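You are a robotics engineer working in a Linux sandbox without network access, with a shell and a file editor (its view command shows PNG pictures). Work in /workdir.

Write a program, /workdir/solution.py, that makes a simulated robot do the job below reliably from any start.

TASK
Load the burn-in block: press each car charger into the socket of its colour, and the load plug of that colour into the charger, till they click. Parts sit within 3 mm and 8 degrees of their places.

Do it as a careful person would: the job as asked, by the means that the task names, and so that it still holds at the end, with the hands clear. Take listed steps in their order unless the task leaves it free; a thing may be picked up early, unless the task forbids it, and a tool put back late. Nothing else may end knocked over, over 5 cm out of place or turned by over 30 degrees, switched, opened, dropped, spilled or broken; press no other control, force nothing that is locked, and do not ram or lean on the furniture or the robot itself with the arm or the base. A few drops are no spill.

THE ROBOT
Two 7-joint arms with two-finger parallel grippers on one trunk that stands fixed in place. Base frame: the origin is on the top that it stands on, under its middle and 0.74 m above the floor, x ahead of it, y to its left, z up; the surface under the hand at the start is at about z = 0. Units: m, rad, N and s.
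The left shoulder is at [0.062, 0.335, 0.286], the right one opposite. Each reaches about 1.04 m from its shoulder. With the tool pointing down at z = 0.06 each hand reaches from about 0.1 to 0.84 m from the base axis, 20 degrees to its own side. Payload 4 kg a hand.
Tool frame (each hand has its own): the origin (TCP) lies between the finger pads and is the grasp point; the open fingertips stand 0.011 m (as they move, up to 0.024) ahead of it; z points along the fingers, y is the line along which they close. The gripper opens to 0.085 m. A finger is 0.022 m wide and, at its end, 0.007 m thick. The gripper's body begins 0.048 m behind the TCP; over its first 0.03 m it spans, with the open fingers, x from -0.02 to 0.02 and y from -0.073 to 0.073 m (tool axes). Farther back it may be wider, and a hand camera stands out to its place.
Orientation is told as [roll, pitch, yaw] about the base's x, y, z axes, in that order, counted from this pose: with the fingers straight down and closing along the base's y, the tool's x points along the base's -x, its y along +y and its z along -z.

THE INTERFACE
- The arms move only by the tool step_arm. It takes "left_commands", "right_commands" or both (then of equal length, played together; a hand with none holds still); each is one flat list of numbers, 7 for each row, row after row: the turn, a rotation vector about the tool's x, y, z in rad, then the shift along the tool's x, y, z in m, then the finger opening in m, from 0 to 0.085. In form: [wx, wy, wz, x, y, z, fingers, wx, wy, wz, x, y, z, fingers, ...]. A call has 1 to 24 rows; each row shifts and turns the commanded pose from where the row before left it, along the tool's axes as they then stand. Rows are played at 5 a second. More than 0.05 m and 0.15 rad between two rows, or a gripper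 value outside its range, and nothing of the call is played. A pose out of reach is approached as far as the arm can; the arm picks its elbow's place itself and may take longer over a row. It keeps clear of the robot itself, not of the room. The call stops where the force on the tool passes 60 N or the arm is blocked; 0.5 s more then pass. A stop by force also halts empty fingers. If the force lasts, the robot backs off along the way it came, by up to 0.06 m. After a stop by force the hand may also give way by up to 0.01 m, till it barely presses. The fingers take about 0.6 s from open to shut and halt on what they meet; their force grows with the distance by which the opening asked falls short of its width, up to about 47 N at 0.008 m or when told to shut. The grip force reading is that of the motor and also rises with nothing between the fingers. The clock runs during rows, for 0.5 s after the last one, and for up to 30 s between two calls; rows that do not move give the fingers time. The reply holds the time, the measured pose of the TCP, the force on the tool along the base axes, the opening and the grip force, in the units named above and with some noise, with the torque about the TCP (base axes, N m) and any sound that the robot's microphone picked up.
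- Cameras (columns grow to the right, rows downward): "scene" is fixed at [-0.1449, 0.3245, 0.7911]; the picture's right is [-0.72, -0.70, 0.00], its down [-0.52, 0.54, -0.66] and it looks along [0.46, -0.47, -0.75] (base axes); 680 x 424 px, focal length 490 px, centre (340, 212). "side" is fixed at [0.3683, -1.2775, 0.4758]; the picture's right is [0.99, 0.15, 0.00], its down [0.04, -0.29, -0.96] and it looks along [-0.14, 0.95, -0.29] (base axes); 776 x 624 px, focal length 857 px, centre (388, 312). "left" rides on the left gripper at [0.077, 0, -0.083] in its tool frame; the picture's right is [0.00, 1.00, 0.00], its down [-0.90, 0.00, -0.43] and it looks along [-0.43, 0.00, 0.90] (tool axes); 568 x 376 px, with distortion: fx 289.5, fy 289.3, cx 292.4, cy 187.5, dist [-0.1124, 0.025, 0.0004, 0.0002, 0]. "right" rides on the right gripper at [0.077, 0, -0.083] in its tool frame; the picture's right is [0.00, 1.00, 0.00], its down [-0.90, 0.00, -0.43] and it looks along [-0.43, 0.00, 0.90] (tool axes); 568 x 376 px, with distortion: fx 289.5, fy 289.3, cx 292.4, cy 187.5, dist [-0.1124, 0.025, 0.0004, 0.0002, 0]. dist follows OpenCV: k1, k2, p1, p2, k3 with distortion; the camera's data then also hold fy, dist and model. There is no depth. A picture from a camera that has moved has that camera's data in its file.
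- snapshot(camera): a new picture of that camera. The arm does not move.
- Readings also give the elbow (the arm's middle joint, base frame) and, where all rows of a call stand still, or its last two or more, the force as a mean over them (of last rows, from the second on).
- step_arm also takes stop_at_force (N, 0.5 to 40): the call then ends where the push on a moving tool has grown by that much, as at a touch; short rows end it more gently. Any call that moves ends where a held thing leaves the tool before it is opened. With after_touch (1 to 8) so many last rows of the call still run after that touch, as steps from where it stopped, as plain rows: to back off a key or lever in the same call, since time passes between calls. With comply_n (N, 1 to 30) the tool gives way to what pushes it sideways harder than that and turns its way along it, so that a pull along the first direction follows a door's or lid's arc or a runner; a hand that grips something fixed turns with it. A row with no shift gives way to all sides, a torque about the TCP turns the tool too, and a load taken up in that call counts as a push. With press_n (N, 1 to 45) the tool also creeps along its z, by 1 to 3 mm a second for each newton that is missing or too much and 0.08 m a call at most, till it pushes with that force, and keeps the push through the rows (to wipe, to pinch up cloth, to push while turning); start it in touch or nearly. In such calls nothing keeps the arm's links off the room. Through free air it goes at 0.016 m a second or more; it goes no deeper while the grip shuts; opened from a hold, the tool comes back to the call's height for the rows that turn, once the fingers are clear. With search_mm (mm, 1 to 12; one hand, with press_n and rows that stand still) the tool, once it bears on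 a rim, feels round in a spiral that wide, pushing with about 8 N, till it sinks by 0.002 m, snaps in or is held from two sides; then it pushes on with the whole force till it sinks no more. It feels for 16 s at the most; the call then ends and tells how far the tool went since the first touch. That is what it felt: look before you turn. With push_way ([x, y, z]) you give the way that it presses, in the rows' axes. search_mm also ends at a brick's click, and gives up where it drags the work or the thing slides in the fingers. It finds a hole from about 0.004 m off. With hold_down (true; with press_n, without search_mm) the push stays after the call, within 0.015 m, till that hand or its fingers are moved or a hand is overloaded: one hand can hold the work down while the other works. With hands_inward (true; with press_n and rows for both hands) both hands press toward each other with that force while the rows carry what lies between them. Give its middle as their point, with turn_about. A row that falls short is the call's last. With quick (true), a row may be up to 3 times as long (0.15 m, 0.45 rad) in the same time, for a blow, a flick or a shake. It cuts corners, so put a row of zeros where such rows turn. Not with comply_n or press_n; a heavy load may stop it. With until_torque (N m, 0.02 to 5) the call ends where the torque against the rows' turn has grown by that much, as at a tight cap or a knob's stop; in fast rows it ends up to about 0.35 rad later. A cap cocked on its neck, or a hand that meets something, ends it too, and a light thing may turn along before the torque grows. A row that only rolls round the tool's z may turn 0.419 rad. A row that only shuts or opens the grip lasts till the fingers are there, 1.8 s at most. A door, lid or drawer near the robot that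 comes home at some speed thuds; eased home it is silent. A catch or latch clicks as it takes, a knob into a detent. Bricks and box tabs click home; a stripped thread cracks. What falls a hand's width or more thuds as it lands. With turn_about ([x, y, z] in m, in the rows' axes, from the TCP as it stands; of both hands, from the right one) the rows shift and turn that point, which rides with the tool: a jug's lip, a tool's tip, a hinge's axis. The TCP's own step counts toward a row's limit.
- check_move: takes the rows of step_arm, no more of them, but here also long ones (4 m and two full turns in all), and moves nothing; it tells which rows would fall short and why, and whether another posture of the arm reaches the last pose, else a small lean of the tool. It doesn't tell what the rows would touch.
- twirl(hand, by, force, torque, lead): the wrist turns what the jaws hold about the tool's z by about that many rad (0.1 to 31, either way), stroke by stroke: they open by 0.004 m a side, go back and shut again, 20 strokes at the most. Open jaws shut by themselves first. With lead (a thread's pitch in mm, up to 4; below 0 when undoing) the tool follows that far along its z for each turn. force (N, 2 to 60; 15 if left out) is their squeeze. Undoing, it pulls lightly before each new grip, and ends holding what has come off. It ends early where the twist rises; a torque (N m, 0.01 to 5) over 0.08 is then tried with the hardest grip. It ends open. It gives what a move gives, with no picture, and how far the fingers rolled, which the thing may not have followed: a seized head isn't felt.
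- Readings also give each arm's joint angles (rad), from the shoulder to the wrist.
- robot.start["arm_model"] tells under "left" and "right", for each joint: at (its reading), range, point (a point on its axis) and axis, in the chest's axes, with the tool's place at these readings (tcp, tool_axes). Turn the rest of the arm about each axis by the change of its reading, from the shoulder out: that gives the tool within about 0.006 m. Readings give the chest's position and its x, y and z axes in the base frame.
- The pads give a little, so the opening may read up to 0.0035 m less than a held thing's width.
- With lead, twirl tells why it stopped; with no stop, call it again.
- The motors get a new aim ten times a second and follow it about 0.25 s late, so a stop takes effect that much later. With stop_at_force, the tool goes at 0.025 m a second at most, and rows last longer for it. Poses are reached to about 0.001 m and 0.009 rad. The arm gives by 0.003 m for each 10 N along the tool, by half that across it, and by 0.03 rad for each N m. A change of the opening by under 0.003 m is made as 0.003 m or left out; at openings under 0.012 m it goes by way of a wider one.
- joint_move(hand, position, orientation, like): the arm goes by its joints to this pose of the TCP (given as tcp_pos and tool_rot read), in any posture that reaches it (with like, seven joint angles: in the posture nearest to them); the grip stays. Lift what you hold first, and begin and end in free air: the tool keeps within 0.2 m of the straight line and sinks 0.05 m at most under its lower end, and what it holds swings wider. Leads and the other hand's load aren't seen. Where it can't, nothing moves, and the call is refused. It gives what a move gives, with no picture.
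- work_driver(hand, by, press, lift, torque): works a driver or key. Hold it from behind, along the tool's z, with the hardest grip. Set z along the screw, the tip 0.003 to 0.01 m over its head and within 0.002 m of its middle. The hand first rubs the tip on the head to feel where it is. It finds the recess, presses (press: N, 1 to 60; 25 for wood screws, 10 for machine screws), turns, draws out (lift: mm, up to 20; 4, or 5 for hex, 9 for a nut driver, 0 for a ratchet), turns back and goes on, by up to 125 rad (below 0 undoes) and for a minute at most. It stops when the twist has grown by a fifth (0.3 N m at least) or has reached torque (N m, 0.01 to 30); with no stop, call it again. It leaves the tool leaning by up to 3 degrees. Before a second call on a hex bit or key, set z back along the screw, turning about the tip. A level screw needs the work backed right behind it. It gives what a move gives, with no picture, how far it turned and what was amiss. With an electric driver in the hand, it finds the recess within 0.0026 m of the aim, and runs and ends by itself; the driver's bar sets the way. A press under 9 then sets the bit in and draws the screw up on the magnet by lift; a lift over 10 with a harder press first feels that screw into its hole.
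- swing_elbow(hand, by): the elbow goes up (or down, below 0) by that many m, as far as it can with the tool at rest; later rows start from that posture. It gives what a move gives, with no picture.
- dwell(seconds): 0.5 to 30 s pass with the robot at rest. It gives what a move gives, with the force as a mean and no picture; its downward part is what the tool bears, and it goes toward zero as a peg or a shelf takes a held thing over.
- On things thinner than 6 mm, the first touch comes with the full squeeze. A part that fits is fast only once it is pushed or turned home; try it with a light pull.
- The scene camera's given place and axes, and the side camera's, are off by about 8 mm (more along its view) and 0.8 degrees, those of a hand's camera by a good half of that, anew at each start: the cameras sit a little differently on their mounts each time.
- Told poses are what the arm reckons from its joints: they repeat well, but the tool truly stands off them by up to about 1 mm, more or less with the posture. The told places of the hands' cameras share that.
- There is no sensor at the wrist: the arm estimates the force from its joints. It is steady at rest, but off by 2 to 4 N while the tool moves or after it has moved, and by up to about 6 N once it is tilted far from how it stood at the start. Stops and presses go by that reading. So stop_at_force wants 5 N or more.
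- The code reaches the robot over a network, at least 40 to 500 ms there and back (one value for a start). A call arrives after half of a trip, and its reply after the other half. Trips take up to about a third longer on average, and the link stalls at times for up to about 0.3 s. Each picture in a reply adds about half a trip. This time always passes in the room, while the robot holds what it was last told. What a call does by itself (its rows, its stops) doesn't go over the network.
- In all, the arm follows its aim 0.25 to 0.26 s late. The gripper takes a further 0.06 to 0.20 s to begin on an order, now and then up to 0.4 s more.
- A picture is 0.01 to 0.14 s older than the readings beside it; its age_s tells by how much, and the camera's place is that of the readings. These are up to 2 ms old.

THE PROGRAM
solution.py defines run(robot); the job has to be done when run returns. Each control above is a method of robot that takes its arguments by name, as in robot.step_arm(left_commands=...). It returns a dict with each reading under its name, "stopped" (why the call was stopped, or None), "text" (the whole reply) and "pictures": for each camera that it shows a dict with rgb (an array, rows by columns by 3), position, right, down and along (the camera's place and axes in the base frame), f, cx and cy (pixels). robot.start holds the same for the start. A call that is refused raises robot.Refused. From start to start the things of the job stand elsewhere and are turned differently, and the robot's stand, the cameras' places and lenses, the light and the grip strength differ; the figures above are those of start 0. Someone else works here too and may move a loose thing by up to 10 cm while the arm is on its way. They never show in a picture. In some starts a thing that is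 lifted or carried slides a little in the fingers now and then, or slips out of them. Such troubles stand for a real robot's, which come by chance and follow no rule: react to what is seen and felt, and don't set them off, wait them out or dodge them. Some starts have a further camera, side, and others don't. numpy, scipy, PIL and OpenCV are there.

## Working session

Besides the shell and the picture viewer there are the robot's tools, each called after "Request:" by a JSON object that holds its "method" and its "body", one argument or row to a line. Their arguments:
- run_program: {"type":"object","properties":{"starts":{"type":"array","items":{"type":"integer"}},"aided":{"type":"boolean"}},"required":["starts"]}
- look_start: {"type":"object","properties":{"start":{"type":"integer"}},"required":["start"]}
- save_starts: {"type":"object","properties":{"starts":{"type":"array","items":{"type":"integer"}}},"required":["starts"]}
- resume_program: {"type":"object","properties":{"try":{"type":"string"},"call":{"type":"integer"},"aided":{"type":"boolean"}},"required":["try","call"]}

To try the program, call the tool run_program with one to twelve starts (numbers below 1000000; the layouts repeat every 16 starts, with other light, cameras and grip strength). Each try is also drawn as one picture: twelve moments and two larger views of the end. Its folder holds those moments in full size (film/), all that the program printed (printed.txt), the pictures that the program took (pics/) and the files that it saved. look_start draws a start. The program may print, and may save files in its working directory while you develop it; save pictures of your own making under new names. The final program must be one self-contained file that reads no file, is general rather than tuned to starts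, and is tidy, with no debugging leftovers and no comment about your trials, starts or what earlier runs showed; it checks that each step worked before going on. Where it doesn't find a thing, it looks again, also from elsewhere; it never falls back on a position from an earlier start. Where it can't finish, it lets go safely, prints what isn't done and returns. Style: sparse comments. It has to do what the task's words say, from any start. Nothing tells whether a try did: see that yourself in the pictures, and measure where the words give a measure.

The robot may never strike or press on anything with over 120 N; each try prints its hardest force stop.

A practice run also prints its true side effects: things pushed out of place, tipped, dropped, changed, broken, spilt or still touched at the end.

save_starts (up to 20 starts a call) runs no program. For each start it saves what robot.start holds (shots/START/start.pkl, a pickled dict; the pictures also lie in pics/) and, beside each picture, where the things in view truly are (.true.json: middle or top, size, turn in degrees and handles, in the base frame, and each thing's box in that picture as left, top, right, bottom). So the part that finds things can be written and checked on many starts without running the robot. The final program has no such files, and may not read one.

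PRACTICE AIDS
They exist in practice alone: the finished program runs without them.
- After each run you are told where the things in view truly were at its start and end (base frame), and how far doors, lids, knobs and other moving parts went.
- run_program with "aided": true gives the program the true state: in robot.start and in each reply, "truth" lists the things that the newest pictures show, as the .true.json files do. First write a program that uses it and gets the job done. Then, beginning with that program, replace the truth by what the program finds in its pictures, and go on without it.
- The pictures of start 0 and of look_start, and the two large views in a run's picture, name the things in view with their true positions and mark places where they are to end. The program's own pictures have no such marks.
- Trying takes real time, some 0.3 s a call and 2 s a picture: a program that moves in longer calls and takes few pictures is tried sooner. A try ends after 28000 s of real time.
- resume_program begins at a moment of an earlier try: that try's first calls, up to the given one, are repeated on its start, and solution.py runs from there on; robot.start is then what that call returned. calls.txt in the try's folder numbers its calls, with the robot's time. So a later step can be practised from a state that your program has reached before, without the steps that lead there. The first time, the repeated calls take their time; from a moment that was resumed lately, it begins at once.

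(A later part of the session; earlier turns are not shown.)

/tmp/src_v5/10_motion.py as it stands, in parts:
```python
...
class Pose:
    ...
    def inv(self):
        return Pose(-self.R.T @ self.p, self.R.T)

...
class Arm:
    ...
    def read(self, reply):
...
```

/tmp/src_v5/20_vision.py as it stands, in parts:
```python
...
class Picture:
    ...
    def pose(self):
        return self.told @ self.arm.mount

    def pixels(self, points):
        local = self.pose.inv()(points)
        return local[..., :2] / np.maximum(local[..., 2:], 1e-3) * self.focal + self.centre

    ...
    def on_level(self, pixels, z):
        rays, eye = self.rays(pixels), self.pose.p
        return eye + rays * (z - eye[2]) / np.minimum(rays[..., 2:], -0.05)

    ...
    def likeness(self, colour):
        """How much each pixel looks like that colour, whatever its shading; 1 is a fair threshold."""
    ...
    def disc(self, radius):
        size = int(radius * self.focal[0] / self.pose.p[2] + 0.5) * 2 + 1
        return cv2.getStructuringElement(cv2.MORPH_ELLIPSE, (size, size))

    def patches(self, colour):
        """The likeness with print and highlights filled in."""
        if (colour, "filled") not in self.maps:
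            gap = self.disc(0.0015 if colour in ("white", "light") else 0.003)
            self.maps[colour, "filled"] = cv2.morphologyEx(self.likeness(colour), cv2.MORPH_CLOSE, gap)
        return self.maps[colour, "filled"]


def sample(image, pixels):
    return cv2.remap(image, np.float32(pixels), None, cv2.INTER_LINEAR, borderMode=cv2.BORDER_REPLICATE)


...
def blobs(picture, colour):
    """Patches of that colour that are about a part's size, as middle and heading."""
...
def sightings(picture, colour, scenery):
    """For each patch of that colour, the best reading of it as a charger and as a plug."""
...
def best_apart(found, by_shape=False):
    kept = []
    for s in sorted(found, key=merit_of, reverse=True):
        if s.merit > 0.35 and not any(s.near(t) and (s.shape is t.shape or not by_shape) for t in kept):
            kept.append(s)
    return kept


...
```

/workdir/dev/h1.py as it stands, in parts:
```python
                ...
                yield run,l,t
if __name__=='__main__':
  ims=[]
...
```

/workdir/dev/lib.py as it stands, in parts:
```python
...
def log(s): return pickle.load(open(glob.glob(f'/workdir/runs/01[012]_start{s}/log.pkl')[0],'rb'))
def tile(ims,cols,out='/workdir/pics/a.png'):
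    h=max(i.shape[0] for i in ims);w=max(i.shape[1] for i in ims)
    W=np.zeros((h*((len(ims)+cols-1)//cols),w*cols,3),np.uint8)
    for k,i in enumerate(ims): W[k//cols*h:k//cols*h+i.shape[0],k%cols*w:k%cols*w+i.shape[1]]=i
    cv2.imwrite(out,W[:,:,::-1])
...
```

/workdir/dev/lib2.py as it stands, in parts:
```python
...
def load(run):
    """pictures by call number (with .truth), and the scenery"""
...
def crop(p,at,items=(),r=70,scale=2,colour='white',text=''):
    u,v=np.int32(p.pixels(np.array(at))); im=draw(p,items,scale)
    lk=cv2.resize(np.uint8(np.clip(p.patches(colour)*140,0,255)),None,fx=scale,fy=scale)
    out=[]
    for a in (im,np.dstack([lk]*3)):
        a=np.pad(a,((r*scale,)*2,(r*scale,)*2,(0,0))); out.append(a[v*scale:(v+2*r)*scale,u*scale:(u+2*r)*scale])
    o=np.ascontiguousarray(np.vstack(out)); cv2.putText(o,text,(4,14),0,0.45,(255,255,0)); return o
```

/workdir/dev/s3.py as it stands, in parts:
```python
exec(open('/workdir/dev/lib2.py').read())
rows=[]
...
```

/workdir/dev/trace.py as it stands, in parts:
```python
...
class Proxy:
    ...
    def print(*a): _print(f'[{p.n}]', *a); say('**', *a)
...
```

```bash
cd /workdir && sed -n 288,340p src/30_task.py; cat dev/sheet.py
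```

```text
            span = hold.width if hold.shunned is None else np.ptp(part.shape.points[:, 0])
            found = roomiest(arm, R, *seats(part, hold, R, direct), hold.width, span, part.pose(part.shape.points))
            for reach in postures(arm, found) if found and cost + found.cost < ceiling else ():
                reach.cost += cost + sum(1.5 for tool in self.grips_tried[part.shape, part.colour]
                                         if np.trace(tool.R.T @ reach.tool.R) > 2.8
                                         and np.linalg.norm(tool.p - reach.tool.p) < 0.02)
                grip = Grip(part.pose.inv() @ reach.tool, hold.width, direct)
                onward = self.ways_in(part.shape, part.colour, grip) if direct else rests(part.shape, grip)
                if reach.cost < ceiling and any(onward):
                    best, ceiling = (reach, grip), reach.cost
        return best

    def choose_pick(self, part, laid):
        """The arm, reach and grip for a part. The left arm only helps out; in tight spots finer leans are tried."""
        plan = laid and self.plan_pick(self.right, part, direct_only=True)
        if plan:
            return self.right, *plan
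        best, ceiling = None, np.inf
        for leans in (LEANS, FINE_LEANS):
            for arm, handicap in ((self.right, 0.0), (self.left, 2.0)):
                plan = self.plan_pick(arm, part, ceiling - handicap, leans=leans)
                if plan:
                    best, ceiling = (arm, *plan), plan[0].cost + handicap
            if ceiling < 5.2:
                break
        if not best:
            raise Setback("there is no way to grip it")
        return best

    def plan_lay(self):
        """A free place on the mat for the held part, preferably one from which it can go straight to its socket."""
        arm, shape, grip, options = self.arm, self.held.shape, self.held.grip, []
        others = [lead.pose.p for lead in self.leads if lead.merit > 0.55]
        for heading, rest in itertools.product(np.arange(12) * np.pi / 6, rests(shape, grip)):
            pose = spun(heading) @ rest
            tool = pose @ grip.tool
            awkward = 0.3 * Rotation.from_matrix(tool.R @ arm.pose.R.T).magnitude() + 3 * abs(tool.R[2, 1])
            awkward += tool.R[2, 2] + (0.0 if shape.round else abs(pose.R[2, 0]))
            for x, y in itertools.product((0.125, 0.16), np.arange(-0.15, 0.16, 0.05)):
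                at = self.block((x, y, MAT_Z))
                crowding = max([0.0] + [0.11 - np.linalg.norm(at - p) for p in others])
                options.append((awkward + 40 * crowding + 2 * np.linalg.norm(at - arm.pose.p), pose.shifted(at)))
        unfit, fallback = set(), None
        for _, pose in sorted(options, key=lambda option: option[0]):
            place, points = tuple(np.round([*pose.p, *pose.R[:, 2]], 3)), pose(shape.points)
            if place in unfit or arm.obstacles.gap(points + 0.02 * UP) < 0.012:
                continue
            tool, drops = pose @ grip.tool, np.arange(0.0005, 0.009, 0.002)
            found = roomiest(arm, tool.R, tool.p + np.outer(drops, UP), 200 * drops, grip.width, grip.width, points)
            for reach in postures(arm, found, sides=(1,)) if found else ():
                laid = Sighting(shape, self.held.colour, pose, 1.0, flat=True, sure=True)
                if self.plan_pick(self.right, laid, ceiling=1.7 + 0.04 * len(unfit), direct_only=True):
                    return reach, laid
import sys,glob
from PIL import Image, ImageDraw
items=[]
for arg in sys.argv[1:]:
    run,a,b=arg.split(':'); a,b=int(a),int(b)
    calls=[int(l.split()[0]) for l in open(f'/workdir/runs/{run}/calls.txt') if 'snapshot' in l]
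    fs=[f for f in sorted(glob.glob(f'/workdir/runs/{run}/pics/*.png')) if not f.split('/')[-1].startswith('000')]
    assert len(fs)==len(calls),(len(fs),len(calls))
    items+=[(f'{run[-2:]} #{c} '+f.split('/')[-1],f) for c,f in zip(calls,fs) if a<=c<=b]
cols=3; w,h=568,376
W=Image.new('RGB',(cols*w,((len(items)+cols-1)//cols)*h))
for i,(t,f) in enumerate(items):
    im=Image.open(f).convert('RGB').resize((w,h)); ImageDraw.Draw(im).text((5,5),t,fill='yellow'); W.paste(im,((i%cols)*w,(i//cols)*h))
W.save('/tmp/sheet.png'); print(len(items))
```

```bash
cd /workdir && sed -n 50,105p runs/029_start40/trace.txt | cut -c1-200; awk '$1>=335 && $1<=415' runs/029_start40/calls.txt | grep -c snapshot; awk '$1>=335 && $1<=415' runs/029_start40/calls.txt | grep snapshot | awk '{print $1}' | tr '\n' ' '
```

```text
[257 t547] pressed False 11.0:1 8.8:2 8.7:10 8.4:16 8.1:22 side [-6. -3.]
[259 t549] above red plug w20.0 err (6.1,-0.3,0.5) tilt 13 yaw 90.0
[264 t556] pressed False 10.9:1 8.2:3 8.0:10 7.8:18 7.6:20 side [-5. -3.]
[266 t558] above red plug w20.0 err (6.8,-0.8,1.4) tilt 15 yaw 90.0
[273 t568] pressed False 10.8:1 8.0:1 7.5:8 6.9:13 5.9:21 4.5:26 2.6:29 side [-14.  -5.]
[279 t578] plug m0.10 (-0.0,0.0,1.5) slot 0.93
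[281 t580] plug m0.21 (-0.2,-0.1,-23.8) slot 0.96
** Retrying the red plug: it is not in its place
[284 t584] plug m0.14 (-0.0,0.0,0.6) slot 0.95
[286 t587] plug m0.10 (0.2,-0.0,0.7) slot 0.95
[292 t600] study red plug n1 m0.95 free3 ? (208.3,-29.5,11.3) true load plug(3.7,0.5,6.7) tilt 90
[294 t605] study red plug n2 m0.85 free2 sure (211.5,-27.1,19.3) true load plug(0.5,-1.9,-1.3) tilt 90
[294 t605] plan right s 3.1 w20+16 lean10v tool-in-part (-1.9,21.2,-12.5)
[297 t612] check m0.85 moved 0.6
[312 t641] study red plug n1 m0.90 flat sure (410.9,-26.4,18.1) true load plug(1.1,-1.6,-0.1) tilt 90
[312 t641] plan right D 1.3 w20+16 lean36v tool-in-part (0.0,21.0,17.1)
[315 t647] check m0.88 moved 0.8
[322 t669] hover red plug w20.0 err (-0.4,0.0,2.4) tilt 0 yaw -91.0
[323 t673] above red plug w20.0 err (-0.3,-0.2,2.8) tilt 0 yaw -91.0
[332 t685] pressed True 11.2:-1 7.8:-0 6.0:3 5.5:6 5.2:13 5.0:17 4.8:24 4.6:30 -2.7:22 side [ 3. -1.]
[338 t695] plug m0.70 (-0.1,-0.0,-1.0) slot 0.68
[340 t698] study white charger n1 m0.66 free-62 ? (383.6,-155.5,25.4) true load plug(-1.6,1.5,-7.4) tilt 90
[342 t702] study white plug n2 m0.82 flat sure (382.8,-154.1,18.1) true load plug(-0.8,0.1,-0.1) tilt 90
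[342 t702] plan right D 1.3 w20+16 lean36^ tool-in-part (-0.0,21.0,17.1)
[346 t712] check m0.72 moved 0.3
[354 t733] hover white plug w20.0 err (-0.7,0.3,0.0) tilt 0 yaw -93.0
[355 t737] above white plug w20.0 err (0.1,-0.5,-2.7) tilt 1 yaw -93.0
[361 t745] pressed True 11.3:0 9.8:3 8.3:7 6.8:11 4.0:12 2.8:15 side [4. 1.]
[367 t754] plug m0.29 (0.0,0.1,-0.6) slot 0.52
[369 t757] plug m0.37 (-0.1,0.1,-0.2) slot 0.58
** Retrying the blue plug: it was not found
[399 t844] plug m0.00 (0.0,0.0,0.0) slot 0.96
[401 t847] plug m0.03 (-0.1,0.0,13.9) slot 0.95
[411 t871] study blue plug n1 m0.94 free15 ? (309.3,-275.8,14.2) true load plug(1.7,-3.2,3.8) tilt 90
[413 t874] study blue plug n2 m0.90 free-1 sure (311.5,-277.0,19.0) true load plug(-0.5,-2.0,-1.0) tilt 90
[413 t874] plan right s 3.5 w43+16 lean1^ tool-in-part (5.6,16.7,-0.0)
[416 t887] check m0.84 moved 0.3
[430 t915] study blue plug n1 m0.43 flat ? (446.0,-283.6,22.1) true load plug(-1.0,2.6,-4.1) tilt 90
[432 t919] study blue plug n2 m0.61 flat sure (445.1,-280.4,18.1) true load plug(-0.1,-0.6,-0.1) tilt 90
[432 t919] plan right s 2.3 w20+16 lean0v tool-in-part (0.0,19.0,2.5)
[435 t930] check m0.55 moved 1.1
[449 t957] study blue plug n1 m0.53 flat sure (443.3,-228.4,18.1) true load plug(1.7,-0.6,-0.1) tilt 90
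[451 t962] study blue plug n2 m0.69 flat sure (444.4,-228.7,18.1) true load plug(0.6,-0.3,-0.1) tilt 90
[451 t962] plan right D 1.6 w20+16 lean25^ tool-in-part (0.0,21.7,15.3)
[454 t971] check m0.78 moved 0.8
[462 t990] hover blue plug w20.0 err (-1.9,-0.0,-2.2) tilt 0 yaw -90.0
[463 t994] above blue plug w20.0 err (-2.2,-0.4,-2.6) tilt 0 yaw -90.0
[470 t1004] pressed False 11.3:-0 9.9:5 9.8:12 7.3:13 6.2:15 6.1:19 6.0:22 side [7. 0.]
[472 t1006] above blue plug w20.0 err (-1.4,-0.0,-2.1) tilt 0 yaw -90.0
[478 t1014] pressed False 11.1:-1 9.6:4 9.3:12 9.1:17 9.0:20 8.9:22 side [3. 1.]
[480 t1016] above blue plug w20.0 err (-1.3,-0.5,-2.0) tilt 0 yaw -90.0
[486 t1025] pressed True 10.8:-1 9.6:4 8.2:9 7.2:13 5.4:15 2.0:16 side [4. 0.]
[492 t1035] plug m0.67 (0.0,0.7,-0.3) slot 0.51
[494 t1038] study yellow plug n1 m0.98 free2 ? (201.6,-227.8,10.5) true load plug(4.4,-1.2,7.5) tilt 90
[496 t1043] study yellow plug n2 m0.84 flat sure (205.5,-228.2,18.1) true load plug(0.5,-0.8,-0.1) tilt 90
[496 t1043] plan right s 3.7 w20+11 lean25v tool-in-part (0.0,22.0,-8.8)
29
338 340 342 346 351 354 367 369 371 373 375 377 379 381 383 385 387 389 391 394 396 399 401 403 405 407 409 411 413 
```

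```bash
cd /workdir && OMP_NUM_THREADS=1 python3 dev/sheet.py 029_start40:371:413 2>&1 | tail -2; cat dev/lib2.py | head -60; cat dev/track.py | head -30
```

```text
21
exec(open('/workdir/dev/lib.py').read())
def posed(r,a='right'): return Pose(np.array(r[a+'_tcp_pos']),Rotation.from_euler('xyz',r[a+'_tool_rot']).as_matrix()@TOOL_DOWN)
@functools.lru_cache(2)
def load(run):
    """pictures by call number (with .truth), and the scenery"""
    d=pickle.load(open(glob.glob(f'/workdir/runs/{run}/log.pkl')[0],'rb')); P={}; last=None
    prep=[l for l in d['log'] if l.get('tag')=='prepared'][0]; block=Pose(*prep['block'])
    for l in d['log']:
        r=l.get('reply')
        if r and 'right_tcp_pos' in r: last=r
        if r and l['call']=='snapshot':
            c=l['args']['camera']; arm=FakeArm(); arm.mount=Pose(*prep['mount']) if c=='right' else arm.mount
            arm.pose=posed(last,c); arm.width=last[c+'_grip_width']
            P[l['n']]=functools.partial(mk,r['pictures'][c],arm,r.get('truth'))
    peds=[rod((0.062,y,0),(0.062,y,0.33),0.05) for y in (-.335,.335)]
    return P,Scenery(block,room_solids(block)+stand_solids()+peds),d
def mk(data,arm,truth):
    p=Picture(data,arm); p.truth=truth; return p
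def crop(p,at,items=(),r=70,scale=2,colour='white',text=''):
    u,v=np.int32(p.pixels(np.array(at))); im=draw(p,items,scale)
    lk=cv2.resize(np.uint8(np.clip(p.patches(colour)*140,0,255)),None,fx=scale,fy=scale)
    out=[]
    for a in (im,np.dstack([lk]*3)):
        a=np.pad(a,((r*scale,)*2,(r*scale,)*2,(0,0))); out.append(a[v*scale:(v+2*r)*scale,u*scale:(u+2*r)*scale])
    o=np.ascontiguousarray(np.vstack(out)); cv2.putText(o,text,(4,14),0,0.45,(255,255,0)); return o
import pickle,sys,glob,numpy as np
d=pickle.load(open(glob.glob(f'/workdir/runs/{sys.argv[1]}*/log.pkl')[0],'rb'))
a,b=int(sys.argv[2]),int(sys.argv[3]); seen=[]
for l in d['log']:
    for t in (l.get('reply') or {}).get('truth') or []:
        if t['name'] in('car charger','load plug'):
            c=np.array(t['centre'])
            if not any(n==t['name'] and np.linalg.norm(c-p)<0.004 for n,p in seen):
                seen.append((t['name'],c))
                if a<=l['n']<=b and c[2]<0.05: print(l['n'],t['name'],np.round(c*1000),t['tilt'],t['yaw'])
```

View /tmp/sheet.png

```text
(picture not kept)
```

```bash
cd /workdir && cat src/20_vision.py
```

```text
# ---------------------------------------------------------------- pictures

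class Picture:
    """A hand camera's picture, freed of distortion."""
    MARGIN = 24

    def __init__(self, data, arm):
        self.arm, self.tool = arm, arm.pose
        self.told = Pose(np.array(data["position"], float), frame(data["along"], data["down"]))
        self.focal = np.array([data["f"], data.get("fy", data["f"])], float)
        self.centre = np.array([data["cx"], data["cy"]], float) + self.MARGIN
        height, width = data["rgb"].shape[:2]
        self.size = np.array([width, height]) + 2 * self.MARGIN
        lens, pinhole = ([[self.focal[0], 0, c[0]], [0, self.focal[1], c[1]], [0, 0, 1]]
                         for c in (self.centre - self.MARGIN, self.centre))
        u, v = cv2.initUndistortRectifyMap(np.array(lens), np.array(data.get("dist", [0.0] * 5), float), None,
                                           np.array(pinhole), tuple(self.size.tolist()), cv2.CV_32FC1)
        rgb = cv2.GaussianBlur(np.asarray(data["rgb"], np.float32), (0, 0), 0.6)
        self.rgb = cv2.remap(rgb, u, v, cv2.INTER_CUBIC, borderMode=cv2.BORDER_REPLICATE).clip(1, 255)
        self.blind = (u < 1) | (v < 1) | (u > width - 2) | (v > height - 2)
        self.maps = {}
        for finger in np.split(finger_points(arm.width), 2):
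            self.blind |= self.shadow(self.tool(finger), 6)

    @property
    def pose(self):
        return self.told @ self.arm.mount

    def pixels(self, points):
        local = self.pose.inv()(points)
        return local[..., :2] / np.maximum(local[..., 2:], 1e-3) * self.focal + self.centre

    def rays(self, pixels):
        flat = (np.asarray(pixels, float) - self.centre) / self.focal
        return unit(np.concatenate([flat, np.ones_like(flat[..., :1])], -1)) @ self.pose.R.T

    def on_level(self, pixels, z):
        rays, eye = self.rays(pixels), self.pose.p
        return eye + rays * (z - eye[2]) / np.minimum(rays[..., 2:], -0.05)

    def shadow(self, points, grow=0):
        """The pixels that the hull of these points covers."""
        mask = np.zeros(self.size[::-1], np.uint8)
        hull = cv2.convexHull(np.int32(np.round(self.pixels(points).clip(-5000, 5000))))
        cv2.fillConvexPoly(mask, hull, 1)
        return cv2.polylines(mask, [hull], True, 1, 2 * grow + 1) > 0

    def sees(self, pixels):
        u, v = np.moveaxis(np.clip(np.round(pixels), 0, self.size - 1).astype(int), -1, 0)
        return ~self.blind[v, u]

    def likeness(self, colour):
        """How much each pixel looks like that colour, whatever its shading; 1 is a fair threshold."""
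        if colour not in self.maps:
            r, g, b = cv2.split(self.rgb)
            low, top = np.minimum(np.minimum(r, g), b), np.maximum(np.maximum(r, g), b) + 10
            if colour == "red":
                value = (r - g - np.abs(g - b) / 2) / top / 0.25
            elif colour == "yellow":
                value = (np.minimum(r, g) - b - np.maximum(g - r, 0)) / top / 0.3
            elif colour == "blue":
                value = (b - np.maximum(r, g)) / top / 0.3
            elif colour == "light":
                value = np.log(low) / 3
            else:
                bright = np.minimum(top / np.median(top[~self.blind]), 1.0)
                value = (low / top * (0.5 + 0.5 * bright) - 0.4) / 0.35
            self.maps[colour] = value
        return self.maps[colour]

    def disc(self, radius):
        size = int(radius * self.focal[0] / self.pose.p[2] + 0.5) * 2 + 1
        return cv2.getStructuringElement(cv2.MORPH_ELLIPSE, (size, size))

    def patches(self, colour):
        """The likeness with print and highlights filled in."""
        if (colour, "filled") not in self.maps:
            gap = self.disc(0.0015 if colour in ("white", "light") else 0.003)
            self.maps[colour, "filled"] = cv2.morphologyEx(self.likeness(colour), cv2.MORPH_CLOSE, gap)
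        return self.maps[colour, "filled"]


def sample(image, pixels):
    return cv2.remap(image, np.float32(pixels), None, cv2.INTER_LINEAR, borderMode=cv2.BORDER_REPLICATE)


def fit_circle(points):
    middle = points[:, :2].mean(0)
    flat = points[:, :2] - middle
    fit = np.linalg.lstsq(np.column_stack([2 * flat, np.ones(len(flat))]), (flat ** 2).sum(1), rcond=None)[0]
    radii = np.linalg.norm(flat - fit[:2], axis=1)
    return middle + fit[:2], radii.mean(), radii.std()


def rings_in(picture):
    """The socket rings in view, as colour and outline."""
    found = {}
    for colour in COLOURS:
        value = picture.rgb.min(2) / 150 if colour == "white" else picture.likeness(colour)
        for level in (1.0, 1.25, 1.5, 0.8):
            outlines, tree = cv2.findContours(np.uint8((value > level) & ~picture.blind), cv2.RETR_CCOMP,
                                              cv2.CHAIN_APPROX_NONE)
            for i, outline in enumerate(outlines):
                if tree[0, i, 2] < 0 or len(outline) < 40:
                    continue
                _, radius, spread = fit_circle(picture.on_level(outline[:, 0], RING_Z))
                if abs(radius - SOCKET_RADIUS) < 0.003 and spread < found.get(colour, (0.0008,))[0]:
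                    found[colour] = spread, outline[:, 0]
    return {colour: outline for colour, (_, outline) in found.items()}


def ring_centre(picture, outline, z=RING_Z):
    return fit_circle(picture.on_level(outline, z))[0]


def socket_row(rings):
    """The block's rough pose and each colour's place along it, if three of these rings span a row of four."""
    centres = {colour: ring_centre(picture, outline) for picture, colour, outline in rings}
    places = SOCKET_PITCH * (np.arange(4) - 1.5)
    for three in itertools.combinations(centres, 3):
        points = np.array(sorted((centres[colour] for colour in three), key=lambda point: point[1]))
        middle, way = (points[0] + points[-1]) / 2, unit(points[-1] - points[0])
        for order in itertools.permutations(COLOURS):
            place = dict(zip(order, places))
            if all(np.linalg.norm(centres[colour] - middle - place[colour] * way) < 0.012 for colour in three):
                return Pose(np.append(middle, 0.0), frame(UP, np.append(way, 0.0))), place
    return None


def calibrate(arm, rings, block, places):
    """Finds the camera's true seat on the hand together with the block's pose."""
    def moved(x):
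        return block.nudged([x[6], x[7], x[8], 0, 0, x[9]])

    def errors(x):
        arm.mount = Pose(np.zeros(3)).nudged(x[:6])
        off = [ring_centre(picture, outline, RING_Z + x[8]) - moved(x)((0, places[colour], 0))[:2]
               for picture, colour, outline in rings if colour != "white"]
        return np.concatenate([np.ravel(off) / 0.0005, x[:3] / 0.004, x[3:6] / 0.008, [x[8] / 0.0004]])

    x = least_squares(errors, np.zeros(10), loss="soft_l1", x_scale=0.001).x
    if np.median(np.abs(errors(x))) > 2:
        raise Setback("the views of the sockets don't agree")
    return moved(x)


def match_slot(picture, top):
    """The slot in a charger's face near `top`, as its pose and how well it shows."""
    steps = np.arange(-56, 57) * 0.00025
    pixels = picture.pixels(top + lattice(steps, steps, [0.0])).reshape(len(steps), len(steps), 2)
    patch = sample(picture.rgb.max(2), pixels)
    x, y = np.meshgrid(steps[20:-20], steps[20:-20], indexing="ij")
    within = np.float32(np.hypot(x, y) < 0.009)

    def match(angle):
        along, across = x * np.cos(angle) + y * np.sin(angle), y * np.cos(angle) - x * np.sin(angle)
        bright = np.clip(np.maximum(np.abs(along) - 0.0062, np.abs(across) - 0.0025) / 0.001 + 0.5, 0, 1)
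        scores = np.nan_to_num(cv2.matchTemplate(patch, np.float32(bright), cv2.TM_CCOEFF_NORMED, mask=within))
        i, j = np.unravel_index(scores.argmax(), scores.shape)
        return scores[i, j], angle, np.array([i - 20, j - 20, 0]) * 0.00025

    def sharpness(angle):
        strip = Pose(top + shift, turn(UP, angle))(lattice(steps[30:-30:2], steps[38:-38], [0.0]))
        return (np.diff(sample(picture.rgb, picture.pixels(strip).reshape(27, 37, 2)).mean(0), axis=0) ** 2).sum()

    _, rough, shift = max(map(match, np.radians(np.arange(0, 180, 10))), key=lambda m: m[0])
    score, angle, shift = match(max(rough + np.radians(np.arange(-10, 10.1, 0.5)), key=sharpness))
    return Pose(top + shift, turn(UP, angle)), score


def find_slot(picture, foot, heights):
    """The slot of the charger that stands over `foot`, at whatever height its face is."""
    slot, _ = max((match_slot(picture, foot + z * UP) for z in heights), key=lambda match: match[1])
    eye = picture.pose.p
    ray = slot.p - eye
    height = eye[2] + ray[2] * ((foot - eye)[:2] @ ray[:2]) / (ray[:2] @ ray[:2])
    return match_slot(picture, np.append(foot[:2], np.clip(height, slot.p[2] - 0.012, slot.p[2] + 0.012)))


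# ---------------------------------------------------------------- the parts

def lathe(*profile):
    angles = np.linspace(0, 2 * np.pi, 24, endpoint=False)
    return np.array([(r * np.cos(a), r * np.sin(a), z) for z, r in profile for a in angles]) / 1000


@dataclass(eq=False)
class Shape:
    """A part's form about its middle: z points from its tip to its back, x along its width."""
    name: str
    pieces: list
    coloured: int
    round: bool
    length: float
    slope: float
    bare: float

    @property
    def points(self):
        return np.vstack(self.pieces)

    def resting(self, at, R, level):
        return Pose(np.array([at[0], at[1], level - (self.points @ R[2]).min()]), R)

    def lying(self, at, heading, level, roll=0.0):
        """The pose at rest on a level top, with the back toward `heading`."""
        axis = np.array([np.cos(heading), np.sin(heading), self.slope])
        return self.resting(at, frame(axis, UP) @ turn(UP, roll), level)

    def solids(self, pose):
        return [box(pose, piece.min(0), piece.max(0), piece[:, 0].max() if self.round else 0.0)
                for piece in self.pieces]


CHARGER = Shape("charger", [lathe((30, 13), (8, 13)), lathe((8, 10.3), (-20.5, 10.3), (-28, 5.5))],
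                coloured=2, round=True, length=0.06, slope=0.087, bare=0.0)
PLUG = Shape("plug", [lattice((-0.01, 0.01), (-0.006, 0.006), (-0.0125, 0.0215)),
                      lattice((-0.006, 0.006), (-0.00225, 0.00225), (-0.0215, -0.0125))],
             coloured=1, round=False, length=0.043, slope=0.0, bare=-0.007)


def outline(picture, shape, pose, top_only):
    """Points of the coloured body's silhouette, in its own frame, with their outward ways in the picture."""
    hulls, (body, *rest) = [], shape.pieces
    if top_only:
        body = body[(np.sign(body - body.mean(0)) * pose.R[2] > 0.5).any(1)]
    for piece in (body, *rest):
        pixels = picture.pixels(pose(piece))
        order = cv2.convexHull(np.float32(pixels), returnPoints=False)[:, 0]
        sides = np.roll(pixels[order], -1, axis=0) - pixels[order]
        hulls.append((piece[order], pixels[order], sides, unit(sides[:, ::-1] * [1, -1] + 1e-9)))
    points, normals = [], []
    for i, (corners, pixels, sides, outward) in enumerate(hulls[:shape.coloured]):
        run = np.append(0, np.cumsum(np.linalg.norm(sides, axis=1)))
        steps = np.linspace(0, run[-1], 56, endpoint=False)
        side = np.searchsorted(run, steps, side="right") - 1
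        share = ((steps - run[side]) / np.diff(run)[side])[:, None]
        spots = pixels[side] + share * sides[side]
        free = np.ones(len(steps), bool)
        for _, others, _, ways in hulls[:i] + hulls[i + 1:]:
            free &= (spots @ ways.T - (others * ways).sum(1)).max(1) > 0.3
        points.append((corners[side] + share * (np.roll(corners, -1, axis=0) - corners)[side])[free])
        normals.append(outward[side][free])
    return np.vstack(points), np.vstack(normals)


def edges(picture, shape, colour, pose, reach, scenery):
    """For each visible silhouette point: the point, the plane of sight through the nearest edge, and its strength."""
    # The upright faces of a white plug mirror the bench, so only its top stands out.
    top_only = colour == "white" and not shape.round
    points, normals = outline(picture, shape, pose, top_only)
    world, eye = pose(points), picture.pose.p
    pixels = picture.pixels(world)
    seen = picture.sees(pixels) & picture.sees(pixels + 3 * normals)
    if seen.any():
        seen &= scenery.in_sight(world, eye)
    if seen.sum() < 8:
        return points[:0], points[:0], np.empty(0), 0.0
    points, normals, pixels = points[seen], normals[seen], pixels[seen]
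    width = max(2.0, reach * picture.focal[0] / np.linalg.norm(pose.p - eye))
    offsets = np.arange(-np.ceil(width) - 2.5, np.ceil(width) + 2.6, 0.5)
    across = pixels[:, None] + offsets[:, None] * normals[:, None]
    profile = sample(picture.patches("light" if top_only else colour), across).clip(0.0, 2.0)
    fall = (profile[:, :-8] + profile[:, 2:-6] - profile[:, 6:-2] - profile[:, 8:]) / 2
    fall *= np.clip(sample(picture.patches(colour), across[:, :-8]) * 4 - 2.4, 0, 1)
    offsets = offsets[4:-4]
    best = 1 + np.argmax((fall * np.exp(-0.5 * (offsets / width) ** 2))[:, 1:-1], axis=1)
    before, peak, after = (fall[np.arange(len(best)), best + k] for k in (-1, 0, 1))
    fine = np.clip((after - before) / np.maximum(2 * peak - before - after, 1e-6) / 4, -0.5, 0.5)
    found = pixels + (offsets[best] + fine)[:, None] * normals
    planes = unit(np.cross(picture.rays(found), picture.rays(found + normals[:, ::-1] * [1, -1])))
    return points, planes, np.clip(peak / (0.12 if colour == "white" else 0.25) - 0.5, 0, 1), seen.mean()


def tint(pictures, pose):
    """How much colour shows on a part; glare can make a coloured one look almost white."""
    spots = pose(lattice([-0.004, 0, 0.004], [0], np.linspace(-0.008, 0.016, 7)))[None]
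    return max(np.median([sample(picture.likeness(colour), picture.pixels(spots)) for picture in pictures])
               for colour in COLOURS if colour != "white")


def fit_pose(pictures, shape, colour, pose, freedom, scenery, reaches=(0.008, 0.005, 0.003, 0.002)):
    """Draws the silhouette onto the edges; `freedom` is how far shifts and turns may stray. Gives pose and merit."""
    stiffness = np.append(freedom, 0.0001) ** -2
    strayed = np.zeros(7)
    for reach in reaches:
        found = [edges(picture, shape, colour, pose, reach, scenery) for picture in pictures]
        points, planes, strength = (np.concatenate([f[k] for f in found]) for k in range(3))
        if len(points) < 12:
            return pose, 0.0
        eyes = np.concatenate([np.tile(p.pose.p, (len(f[0]), 1)) for p, f in zip(pictures, found)])

        def misses():
            return ((pose(points) - eyes) * planes).sum(1) + strayed[6]

        for _ in range(4):
            weight = strength / (1 + (misses() / (0.3 * reach)) ** 2) / 0.001 ** 2
            J = np.column_stack([planes, np.cross(points @ pose.R.T, planes), np.ones(len(points))])
            step = -np.linalg.solve(J.T @ (J * weight[:, None]) + np.diag(stiffness),
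                                    J.T @ (weight * misses()) + strayed * stiffness)
            strayed += step
            pose = Pose(pose.p + step[:3], turn(step[3:6], 1.0) @ pose.R)
    agreement = np.mean(strength * np.exp(-0.5 * (misses() / 0.001) ** 2))
    if colour == "white":
        agreement *= np.clip((0.55 - tint(pictures, pose)) / 0.3, 0, 1)
    return pose, agreement * min(1.0, max(f[3] for f in found) / 0.8)


FLAT = np.array([0.02, 0.02, 0.00001, 0.0002, 0.0002, 1.0])
LOOSE = np.array([0.02, 0.02, 0.001, 0.04, 0.04, 1.0])
STANDING = np.array([0.0005, 0.0005, 0.01, 0.01, 0.01, 0.03])
FREE = np.array([0.02, 0.02, 0.01, 0.4, 0.4, 1.0])


def blobs(picture, colour):
    """Patches of that colour that are about a part's size, as middle and heading."""
    for level in (1.0, 1.2, 1.4, 0.8) if colour == "white" else (1.0, 1.4, 0.8):
        mask = np.uint8((picture.patches(colour) > level) & ~picture.blind)
        mask = cv2.morphologyEx(mask, cv2.MORPH_OPEN, picture.disc(0.0055))
        for patch in cv2.findContours(mask, cv2.RETR_EXTERNAL, cv2.CHAIN_APPROX_SIMPLE)[0]:
            flat = np.float32(picture.on_level(patch[:, 0], 0.02)[:, :2])
            moments = cv2.moments(flat)
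            if 0.00025 < moments["m00"] < 0.003:
                middle = np.array([moments["m10"], moments["m01"], 0.02 * moments["m00"]]) / moments["m00"]
                yield middle, np.arctan2(2 * moments["mu11"], moments["mu20"] - moments["mu02"]) / 2


class Scenery:
    """What stands round the parts: what they can rest on, and what can hide them."""

    def __init__(self, block, others):
        self.block = block
        fixture = fixture_solids(block)
        self.fixture = Obstacles(fixture)
        self.raised = Obstacles(fixture[2:])
        self.tall = Obstacles(fixture[3:] + others)
        self.tops = Obstacles([fixture[0], fixture[1], fixture[3]])

    def in_sight(self, points, eye):
        steps = np.array([0.006, 0.014, 0.024, 0.036, 0.05, 0.07, 0.09, 0.11, 0.135])
        way = points[:, None] + steps[:, None] * unit(eye - points)[:, None]
        near = self.tall.distances(way[len(way) // 2]).min(1) < 0.08
        if not near.any():
            return np.ones(len(points), bool)
        return self.tall.distances(way.reshape(-1, 3), near).min(0).reshape(len(points), -1).min(1) > -0.0005

    def level(self, at):
        """The height of the bench, mat or block at that spot."""
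        heights = self.block.p[2] + np.array([0.0, MAT_Z, BLOCK_Z])
        under = np.diag(self.tops.distances(np.column_stack([np.tile(at[:2], (3, 1)), heights - 0.002]))) < 0
        return heights[under].max() if under.any() else -np.inf

    def on_title(self, at):
        x, y, _ = self.block.inv()(at)
        return abs(x - 0.215) < 0.012 and abs(y - 0.21) < 0.08


@dataclass(eq=False)
class Sighting:
    shape: Shape
    colour: str
    pose: Pose
    merit: float
    flat: bool = False
    sure: bool = False

    def near(self, other, distance=0.025):
        return self.colour == other.colour and np.linalg.norm(self.pose.p - other.pose.p) < distance


def merit_of(sighting):
    return sighting.merit


def guesses(picture, middle, heading, scenery):
    """The ways in which a part could rest so as to show at this patch."""
    ray = unit(middle - picture.pose.p)

    def at(z):
        return middle + ray * (z - middle[2]) / ray[2]

    block = scenery.block
    for level in block.p[2] + np.array([BLOCK_Z, MAT_Z, 0.0]):
        if scenery.level(at(level + 0.008)) >= level:
            for shape, way in itertools.product((CHARGER, PLUG), (heading, heading + np.pi)):
                pose = shape.lying(at(level + shape.points[:, 1].max()), way, level)
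                yield shape, pose.shifted(-0.004 * pose.R[:, 2])
            yield CHARGER, CHARGER.resting(at(level + 0.026), frame(-UP), level)
            for yaw in np.arange(4) * np.pi / 4:
                yield PLUG, PLUG.resting(at(level + 0.017), turn(UP, yaw) @ frame(-UP), level)
            break
    for shape, places, z in ((CHARGER, RINGS, 0.042), (PLUG, HOLDERS, 0.0385)):
        for x, y in places:
            if np.linalg.norm(block((x, y, z + 0.01)) - at(z + 0.01)) < 0.015:
                yield shape, block @ Pose(np.array([x, y, z]), turn(UP, np.pi / 2))


def sightings(picture, colour, scenery):
    """For each patch of that colour, the best reading of it as a charger and as a plug."""
    found, tried = [], []
    for middle, heading in blobs(picture, colour):
        if any(np.linalg.norm(middle - t) < 0.004 for t in tried):
            continue
        tried.append(middle)
        for shape, pose in guesses(picture, middle, heading, scenery):
            pose, merit = fit_pose([picture], shape, colour, pose, LOOSE, scenery)
            if colour == "white" and scenery.on_title(pose.p):
                merit /= 2
            found.append(Sighting(shape, colour, pose, merit))
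    return best_apart(found, by_shape=True)


def best_apart(found, by_shape=False):
    kept = []
    for s in sorted(found, key=merit_of, reverse=True):
        if s.merit > 0.35 and not any(s.near(t) and (s.shape is t.shape or not by_shape) for t in kept):
            kept.append(s)
    return kept


def turned_round(pose, shift):
    return pose @ Pose(np.array([0.0, 0.0, shift]), turn((0, 1, 0), np.pi))


def tab_evidence(picture, pose):
    """Above 0 if the plug's stripes, which lie by its tab, are at the end where this pose has the tab."""
    facing = unit(picture.pose.p - pose.p) @ pose.R[:, 1]
    scores = []
    for way in (pose, turned_round(pose, 0.009)):
        along = np.linspace(-0.011, 0.001, 24, endpoint=False)
        pixels = picture.pixels(way(lattice(np.linspace(-0.0055, 0.0055, 15), [0.006 * np.sign(facing)], along)))
        if not picture.sees(pixels).all():
            return 0.0
        patch = sample(picture.rgb, pixels.reshape(15, 24, 2))
        ripple = np.linalg.norm(np.exp(2j * np.pi * along / 0.003) @ patch.mean(0)) / 24
        lettering = np.linalg.norm(np.diff(patch, 2, axis=0).std((0, 1)))
        scores.append(np.log((ripple + 0.5) / (lettering + 0.5)))
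    return (scores[0] - scores[1]) * abs(facing)


def examine(pictures, guess, scenery, crowded=False):
    """The full pose that explains some close pictures best, starting from a guess."""
    shape, colour = guess.shape, guess.colour
    rolls = (0.0,) if shape.round else (0.0, np.pi / 2)

    def fit(start, freedom):
        return Sighting(shape, colour, *fit_pose(pictures, shape, colour, start, freedom, scenery))

    def facing_right(part, freedom):
        evidence = sum(tab_evidence(picture, part.pose) for picture in pictures) if shape is PLUG else np.inf
        part = fit(turned_round(part.pose, 0.009), freedom) if evidence < 0 else part
        part.sure = abs(evidence) > 1.2
        return part

    ways = [guess.pose] + [turned_round(guess.pose, 0.008)] * shape.round
    starts = [way.nudged([0, 0, 0, pitch, 0, 0]) @ spun(roll)
              for way in ways for pitch in (0.0, 0.45, -0.45) for roll in rolls]
    free = facing_right(max((fit(start, FREE) for start in starts), key=merit_of), FREE)
    free.sure &= len(pictures) > 1
    rival_merit = free.merit
    if len(pictures) > 1 and scenery.tops.gap(free.pose(shape.points)) < -0.006:
        free.merit *= 0.3
    level = scenery.level(free.pose((0, 0, 0.004)))
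    if abs(free.pose.R[2, 2]) > 0.7 or not np.isfinite(level):
        return free

    heading = np.arctan2(free.pose.R[1, 2], free.pose.R[0, 2])
    spot = pictures[-1].on_level(pictures[-1].pixels(free.pose.p), level + 0.009)
    flat, *rivals = sorted((fit(shape.lying(spot, heading, level, roll), FLAT) for roll in rolls),
                           key=merit_of, reverse=True)
    flat = facing_right(flat, FLAT)
    points = flat.pose(shape.points)
    if scenery.fixture.gap(points) < -0.0018:
        return free
    borne = all(scenery.level(flat.pose((0, 0, z))) == level for z in shape.length * np.array([-0.35, 0.45]))
    borne &= not crowded and (level > BLOCK_Z / 2 or scenery.raised.gap(points) > 0.003)
    flat.flat = True
    flat.sure &= len(pictures) > 1 or (borne and all(rival.merit < flat.merit - 0.1 for rival in rivals))
    return flat if flat.merit > rival_merit - (0.22 if borne else 0.07) else free
```

```bash
cd /workdir && cat dev/lib.py; cat dev/r40.py | head -40
```

```text
import glob,pickle,sys,os
src=''.join(open(f).read() for f in sorted(glob.glob('/workdir/src/*.py')))
exec(compile(src,'/workdir/solution.py','exec'))
def log(s): return pickle.load(open(glob.glob(f'/workdir/runs/01[012]_start{s}/log.pkl')[0],'rb'))
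def tile(ims,cols,out='/workdir/pics/a.png'):
    h=max(i.shape[0] for i in ims);w=max(i.shape[1] for i in ims)
    W=np.zeros((h*((len(ims)+cols-1)//cols),w*cols,3),np.uint8)
    for k,i in enumerate(ims): W[k//cols*h:k//cols*h+i.shape[0],k%cols*w:k%cols*w+i.shape[1]]=i
    cv2.imwrite(out,W[:,:,::-1])
class FakeArm:
    def __init__(s): s.mount=Pose(np.zeros(3)); s.width=0.085
def pictures(L,arm=None):
    arm=arm or FakeArm(); out=[]
    for l in L:
        d=l['pic']; cam=Pose(np.array(d['position']),frame(d['along'],d['down']))
        arm.pose=cam@Pose(CAMERA_AT,CAMERA_AXES).inv(); arm.width=l['width']
        out.append(Picture(d,arm))
    return arm,out
def true_block(L):
    for l in L:
        for t in l['truth']:
            if t['name']=='burn-in block': return t
OFF=dict(red=.09,white=.03,blue=-.03,yellow=-.09)
def cal(arm,P):
    obs=[(p,c,o) for p in P[:12] for c,o in rings_in(p).items() if c!='white']
    c0=np.mean([fit_circle(p.on_level(o,RING_Z))[0]-[0,OFF[c]] for p,c,o in obs],0)
    def res(x):
        arm.mount=Pose(np.zeros(3)).nudged(x[:6])
        r=[]
        for p,c,o in obs:
            m=fit_circle(p.on_level(o,RING_Z+x[9]))[0]
            r+=list((m-x[6:8]-OFF[c]*np.array([-np.sin(x[8]),np.cos(x[8])]))/0.0005)
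        return np.r_[r,x[:3]/0.004,x[3:6]/0.008,x[9]/0.0015]
    f=least_squares(res,np.r_[np.zeros(6),c0,0,0],loss='soft_l1',x_scale=0.001); res(f.x)
    return Pose(np.r_[f.x[6:8],f.x[9]],turn(UP,f.x[8]))
def setup(s):
    L=log(s); arm,P=pictures(L); block=cal(arm,P)
    peds=[rod((0.062,y,0),(0.062,y,0.33),0.05) for y in (-.335,.335)]
    return L,P,Scenery(block,room_solids(block)+stand_solids()+peds)
def draw(p,items,scale=1):
    im=np.ascontiguousarray(np.uint8(cv2.resize(p.rgb,None,fx=scale,fy=scale,interpolation=cv2.INTER_CUBIC).clip(0,255)))
    for shape,pose,text in items:
        for pc in shape.pieces:
            h=cv2.convexHull(np.int32(((p.pixels(pose(pc))+.5)*scale-.5)*16))
            cv2.polylines(im,[h],True,(255,0,255),1,cv2.LINE_AA,4)
        if text: cv2.putText(im,text,tuple(np.int32(p.pixels(pose.p)*scale+[10,-20]).tolist()),0,0.45,(255,255,0))
    return im
def wire(p,solids,scale=2):
    im=np.ascontiguousarray(np.uint8(cv2.resize(p.rgb**0.8*3,None,fx=scale,fy=scale,interpolation=cv2.INTER_CUBIC).clip(0,255)))
    for s in solids:
        hx,hy,hz=s.half; r=s.rounding; ring=[]
        for k,(sx,sy) in enumerate(((1,1),(-1,1),(-1,-1),(1,-1))):
            for a in np.linspace(0,np.pi/2,7)+k*np.pi/2: ring.append((sx*(hx-r)+r*np.cos(a),sy*(hy-r)+r*np.sin(a)))
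        ring=np.array(ring+ring[:1]); ring=np.vstack([np.linspace(a,b,12) for a,b in zip(ring[:-1],ring[1:])])
        for z,col in ((hz,(255,0,255)),(-hz,(0,255,255))):
            X=s.pose(np.c_[ring,np.full(len(ring),z)]); 
            if z<0: X[:,2]=np.maximum(X[:,2],0.012 if hx<0.1 and abs(X[:,0].mean())>0.15 else 0)
            ok=p.pose.inv()(X)[:,2]>0.03
            if ok.sum()>1: cv2.polylines(im,[np.int32(((p.pixels(X[ok])+.5)*scale-.5)*16)],False,col,1,cv2.LINE_AA,4)
    return im
exec(open('/workdir/dev/r37.py').read().split("for c in COLOURS:")[0].replace('024_start37','024_start40').replace('station(5)','station(8)'))
for cs in ((327,329),(332,334)):
    ps=[]; colour='white'; home=st.home(PLUG,colour)
    for c in cs:
        ps.append(pic(c))
        pose,merit=max((fit_pose(ps,PLUG,colour,home.shifted(z*UP),STANDING,st.scenery) for z in (0,0.006)),key=lambda f:f[1])
        print(c,round(merit,2),np.round((pose.p-home.p)*1000,1),'bare',round(match_slot(ps[-1],st.home(CHARGER,colour)((0,0,0.03)))[1],2),'tint',tint(ps,pose), 'blue bare',round(match_slot(ps[-1],st.home(CHARGER,'blue')((0,0,0.03)))[1],2))
```

```bash
cd /workdir && cat > /tmp/b40.py <<'E'
exec(open('/workdir/dev/lib2.py').read())
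P,sc,d=load('029_start40')
at=np.array([0.311,-0.279,0.018]); ims=[]
for n in (371,373,379,387,403,409,411,413):
    p=P[n](); 
    px=p.pixels(at)
    print(n,'like',sample(p.likeness('blue'),px[None,None]),sample(p.patches('blue'),px[None,None]),'rgb',sample(p.rgb,px[None,None]).round(),[(np.round(m*1000),) for m,h in blobs(p,'blue') if np.linalg.norm(m-at)<0.04],[(s.shape.name,round(s.merit,2)) for s in sightings(p,'blue',sc) if np.linalg.norm(s.pose.p-at)<0.04])
    ims.append(crop(p,at,r=50,scale=2,colour='blue',text=str(n)))
tile(ims,8,'/tmp/a.png')
E
OMP_NUM_THREADS=1 python3 /tmp/b40.py
```

```text
371 like [[0.8092845]] [[0.8092845]] rgb [[[149. 189. 253.]]] [] []
373 like [[1.2009246]] [[1.2083098]] rgb [[[ 94. 126. 202.]]] [(array([ 316., -279.,   20.]),), (array([ 312., -281.,   20.]),)] [('plug', np.float64(0.38))]
379 like [[0.42777282]] [[0.42777282]] rgb [[[184. 220. 254.]]] [] []
387 like [[0.90859765]] [[0.90859765]] rgb [[[142. 182. 255.]]] [] []
403 like [[0.84983087]] [[0.85352314]] rgb [[[146. 187. 254.]]] [] []
409 like [[1.3055058]] [[1.3132119]] rgb [[[ 98. 145. 245.]]] [(array([ 315., -278.,   20.]),)] [('plug', np.float64(0.61))]
411 like [[0.8814268]] [[0.8814268]] rgb [[[149. 177. 244.]]] [] []
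413 like [[0.26964897]] [[0.37084565]] rgb [[[180. 229. 250.]]] [] []
```

View /tmp/a.png

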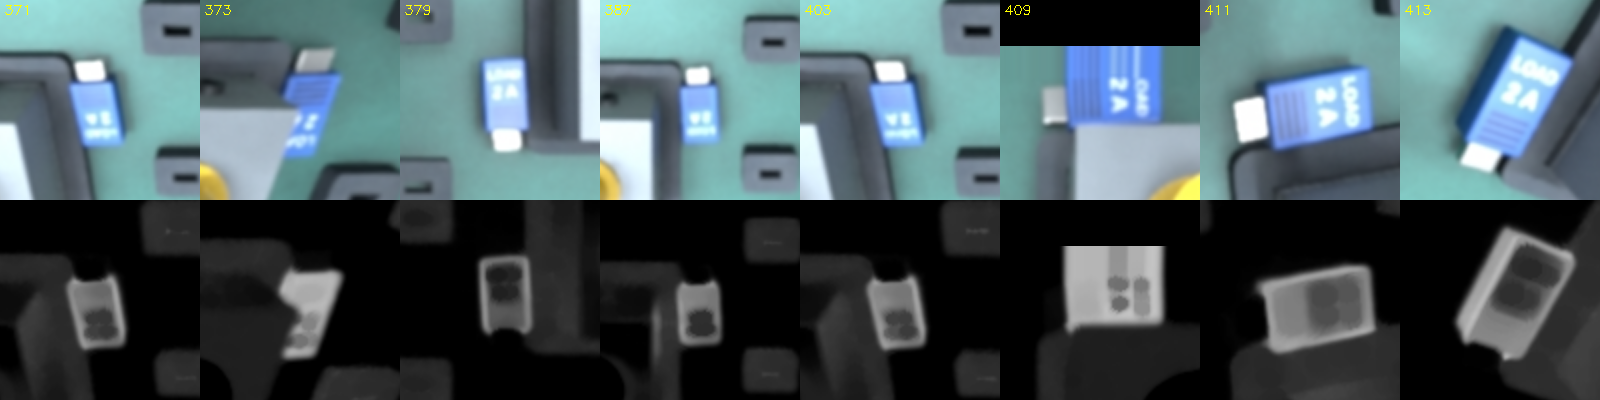

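```bash
cd /workdir && ls runs | grep -E "^0(2[0-9])" | tr '\n' ' '; nproc; cat > dev/recall.py <<'E'
import sys
exec(open('/workdir/dev/lib2.py').read())
from multiprocessing import Pool
old_blobs=blobs
def make(passes):
    def new_blobs(picture, colour):
        yield from old_blobs(picture,colour)
        if colour=='white': return
        for level,gap in passes:
            mask = np.uint8((picture.patches(colour) > level) & ~picture.blind)
            mask = cv2.morphologyEx(mask, cv2.MORPH_CLOSE, picture.disc(gap))
            mask = cv2.morphologyEx(mask, cv2.MORPH_OPEN, picture.disc(0.0055))
            for patch in cv2.findContours(mask, cv2.RETR_EXTERNAL, cv2.CHAIN_APPROX_SIMPLE)[0]:
                flat = np.float32(picture.on_level(patch[:, 0], 0.02)[:, :2])
                moments = cv2.moments(flat)
                if 0.00025 < moments["m00"] < 0.003:
                    middle = np.array([moments["m10"], moments["m01"], 0.02 * moments["m00"]]) / moments["m00"]
                    yield middle, np.arctan2(2 * moments["mu11"], moments["mu20"] - moments["mu02"]) / 2
    return new_blobs
V={'old':old_blobs,'a':make([(0.7,0.008)]),'b':make([(0.8,0.008)])}
def job(run):
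    global blobs
    P,sc,d=load(run); out={k:[0,0,[]] for k in V}; n_true=0
    for n in sorted(P)[:45]:
        p=P[n]()
        T=[np.array(t['centre']) for t in p.truth or [] if t['name'] in('car charger','load plug')]
        for k,f in V.items():
            blobs=f
            for c in ('red','blue','yellow'):
                for s in best_apart(sightings(p,c,sc)):
                    dist=min([np.linalg.norm(s.pose.p-t) for t in T]+[9])
                    if s.merit>0.6 and dist<0.02 and s.pose.p[2]<0.05: out[k][0]+=1
                    if s.merit>0.55 and dist>0.03: out[k][1]+=1; out[k][2].append((n,c,s.shape.name,round(float(s.merit),2),np.round(sc.block.inv()(s.pose.p)*1000).tolist()))
    return run,out
if __name__=='__main__':
    runs=[r.split('/')[-2] for r in sorted(glob.glob('/workdir/runs/029_*/log.pkl'))]
    with Pool(int(sys.argv[1])) as pool:
        for run,out in pool.imap(job,runs):
            print(run,{k:v[:2] for k,v in out.items()},flush=True)
            print('   new false:',[f for f in out['a'][2] if f not in out['old'][2]][:6],flush=True)
E
OMP_NUM_THREADS=1 timeout 570 python3 dev/recall.py 4
```

```text
020_start13 020_start14 020_start15 020_start18 020_start19 020_start20 021_start16 021_start17 021_start21 021_start22 021_start23 021_start24 021_start25 021_start26 021_start27 021_start28 021_start29 021_start30 022_start0 022_start10 022_start3 022_start5 023_start1 023_start6 023_start7 023_start9 024_start31 024_start32 024_start33 024_start34 024_start35 024_start36 024_start37 024_start38 024_start39 024_start40 024_start41 024_start42 029_start1003 029_start1013 029_start1022 029_start1023 029_start1028 029_start1033 029_start37 029_start40 029_start46 029_start54 029_start61 029_start62 2
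029_start1003 {'old': [65, 8], 'a': [66, 8], 'b': [65, 9]}
   new false: []
029_start1013 {'old': [78, 11], 'a': [78, 13], 'b': [78, 13]}
   new false: [(138, 'blue', 'plug', 0.57, [-3.0, -34.0, 66.0]), (206, 'yellow', 'plug', 0.56, [-0.0, -94.0, 66.0])]
029_start1022 {'old': [64, 12], 'a': [66, 12], 'b': [64, 13]}
   new false: []
029_start1023 {'old': [75, 9], 'a': [79, 9], 'b': [79, 9]}
   new false: []
029_start1028 {'old': [68, 7], 'a': [68, 8], 'b': [68, 8]}
   new false: [(77, 'blue', 'plug', 0.6, [6.0, -26.0, 66.0])]
029_start1033 {'old': [71, 11], 'a': [72, 11], 'b': [71, 11]}
   new false: []
029_start37 {'old': [75, 4], 'a': [75, 4], 'b': [75, 5]}
   new false: []
029_start40 {'old': [66, 7], 'a': [74, 9], 'b': [75, 8]}
   new false: [(6, 'red', 'plug', 0.55, [10.0, 81.0, 81.0]), (22, 'red', 'plug', 0.59, [1.0, 85.0, 81.0])]
029_start46 {'old': [68, 10], 'a': [68, 11], 'b': [68, 11]}
   new false: [(21, 'red', 'plug', 0.6, [-0.0, 84.0, 81.0]), (21, 'blue', 'charger', 0.71, [1.0, -28.0, 90.0]), (105, 'yellow', 'plug', 0.56, [3.0, -83.0, 65.0])]
029_start54 {'old': [57, 10], 'a': [57, 10], 'b': [57, 10]}
   new false: []
029_start61 {'old': [68, 10], 'a': [68, 10], 'b': [68, 10]}
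   new false: []
029_start62 {'old': [76, 9], 'a': [77, 10], 'b': [76, 10]}
   new false: [(56, 'blue', 'plug', 0.58, [5.0, -19.0, 66.0])]
```

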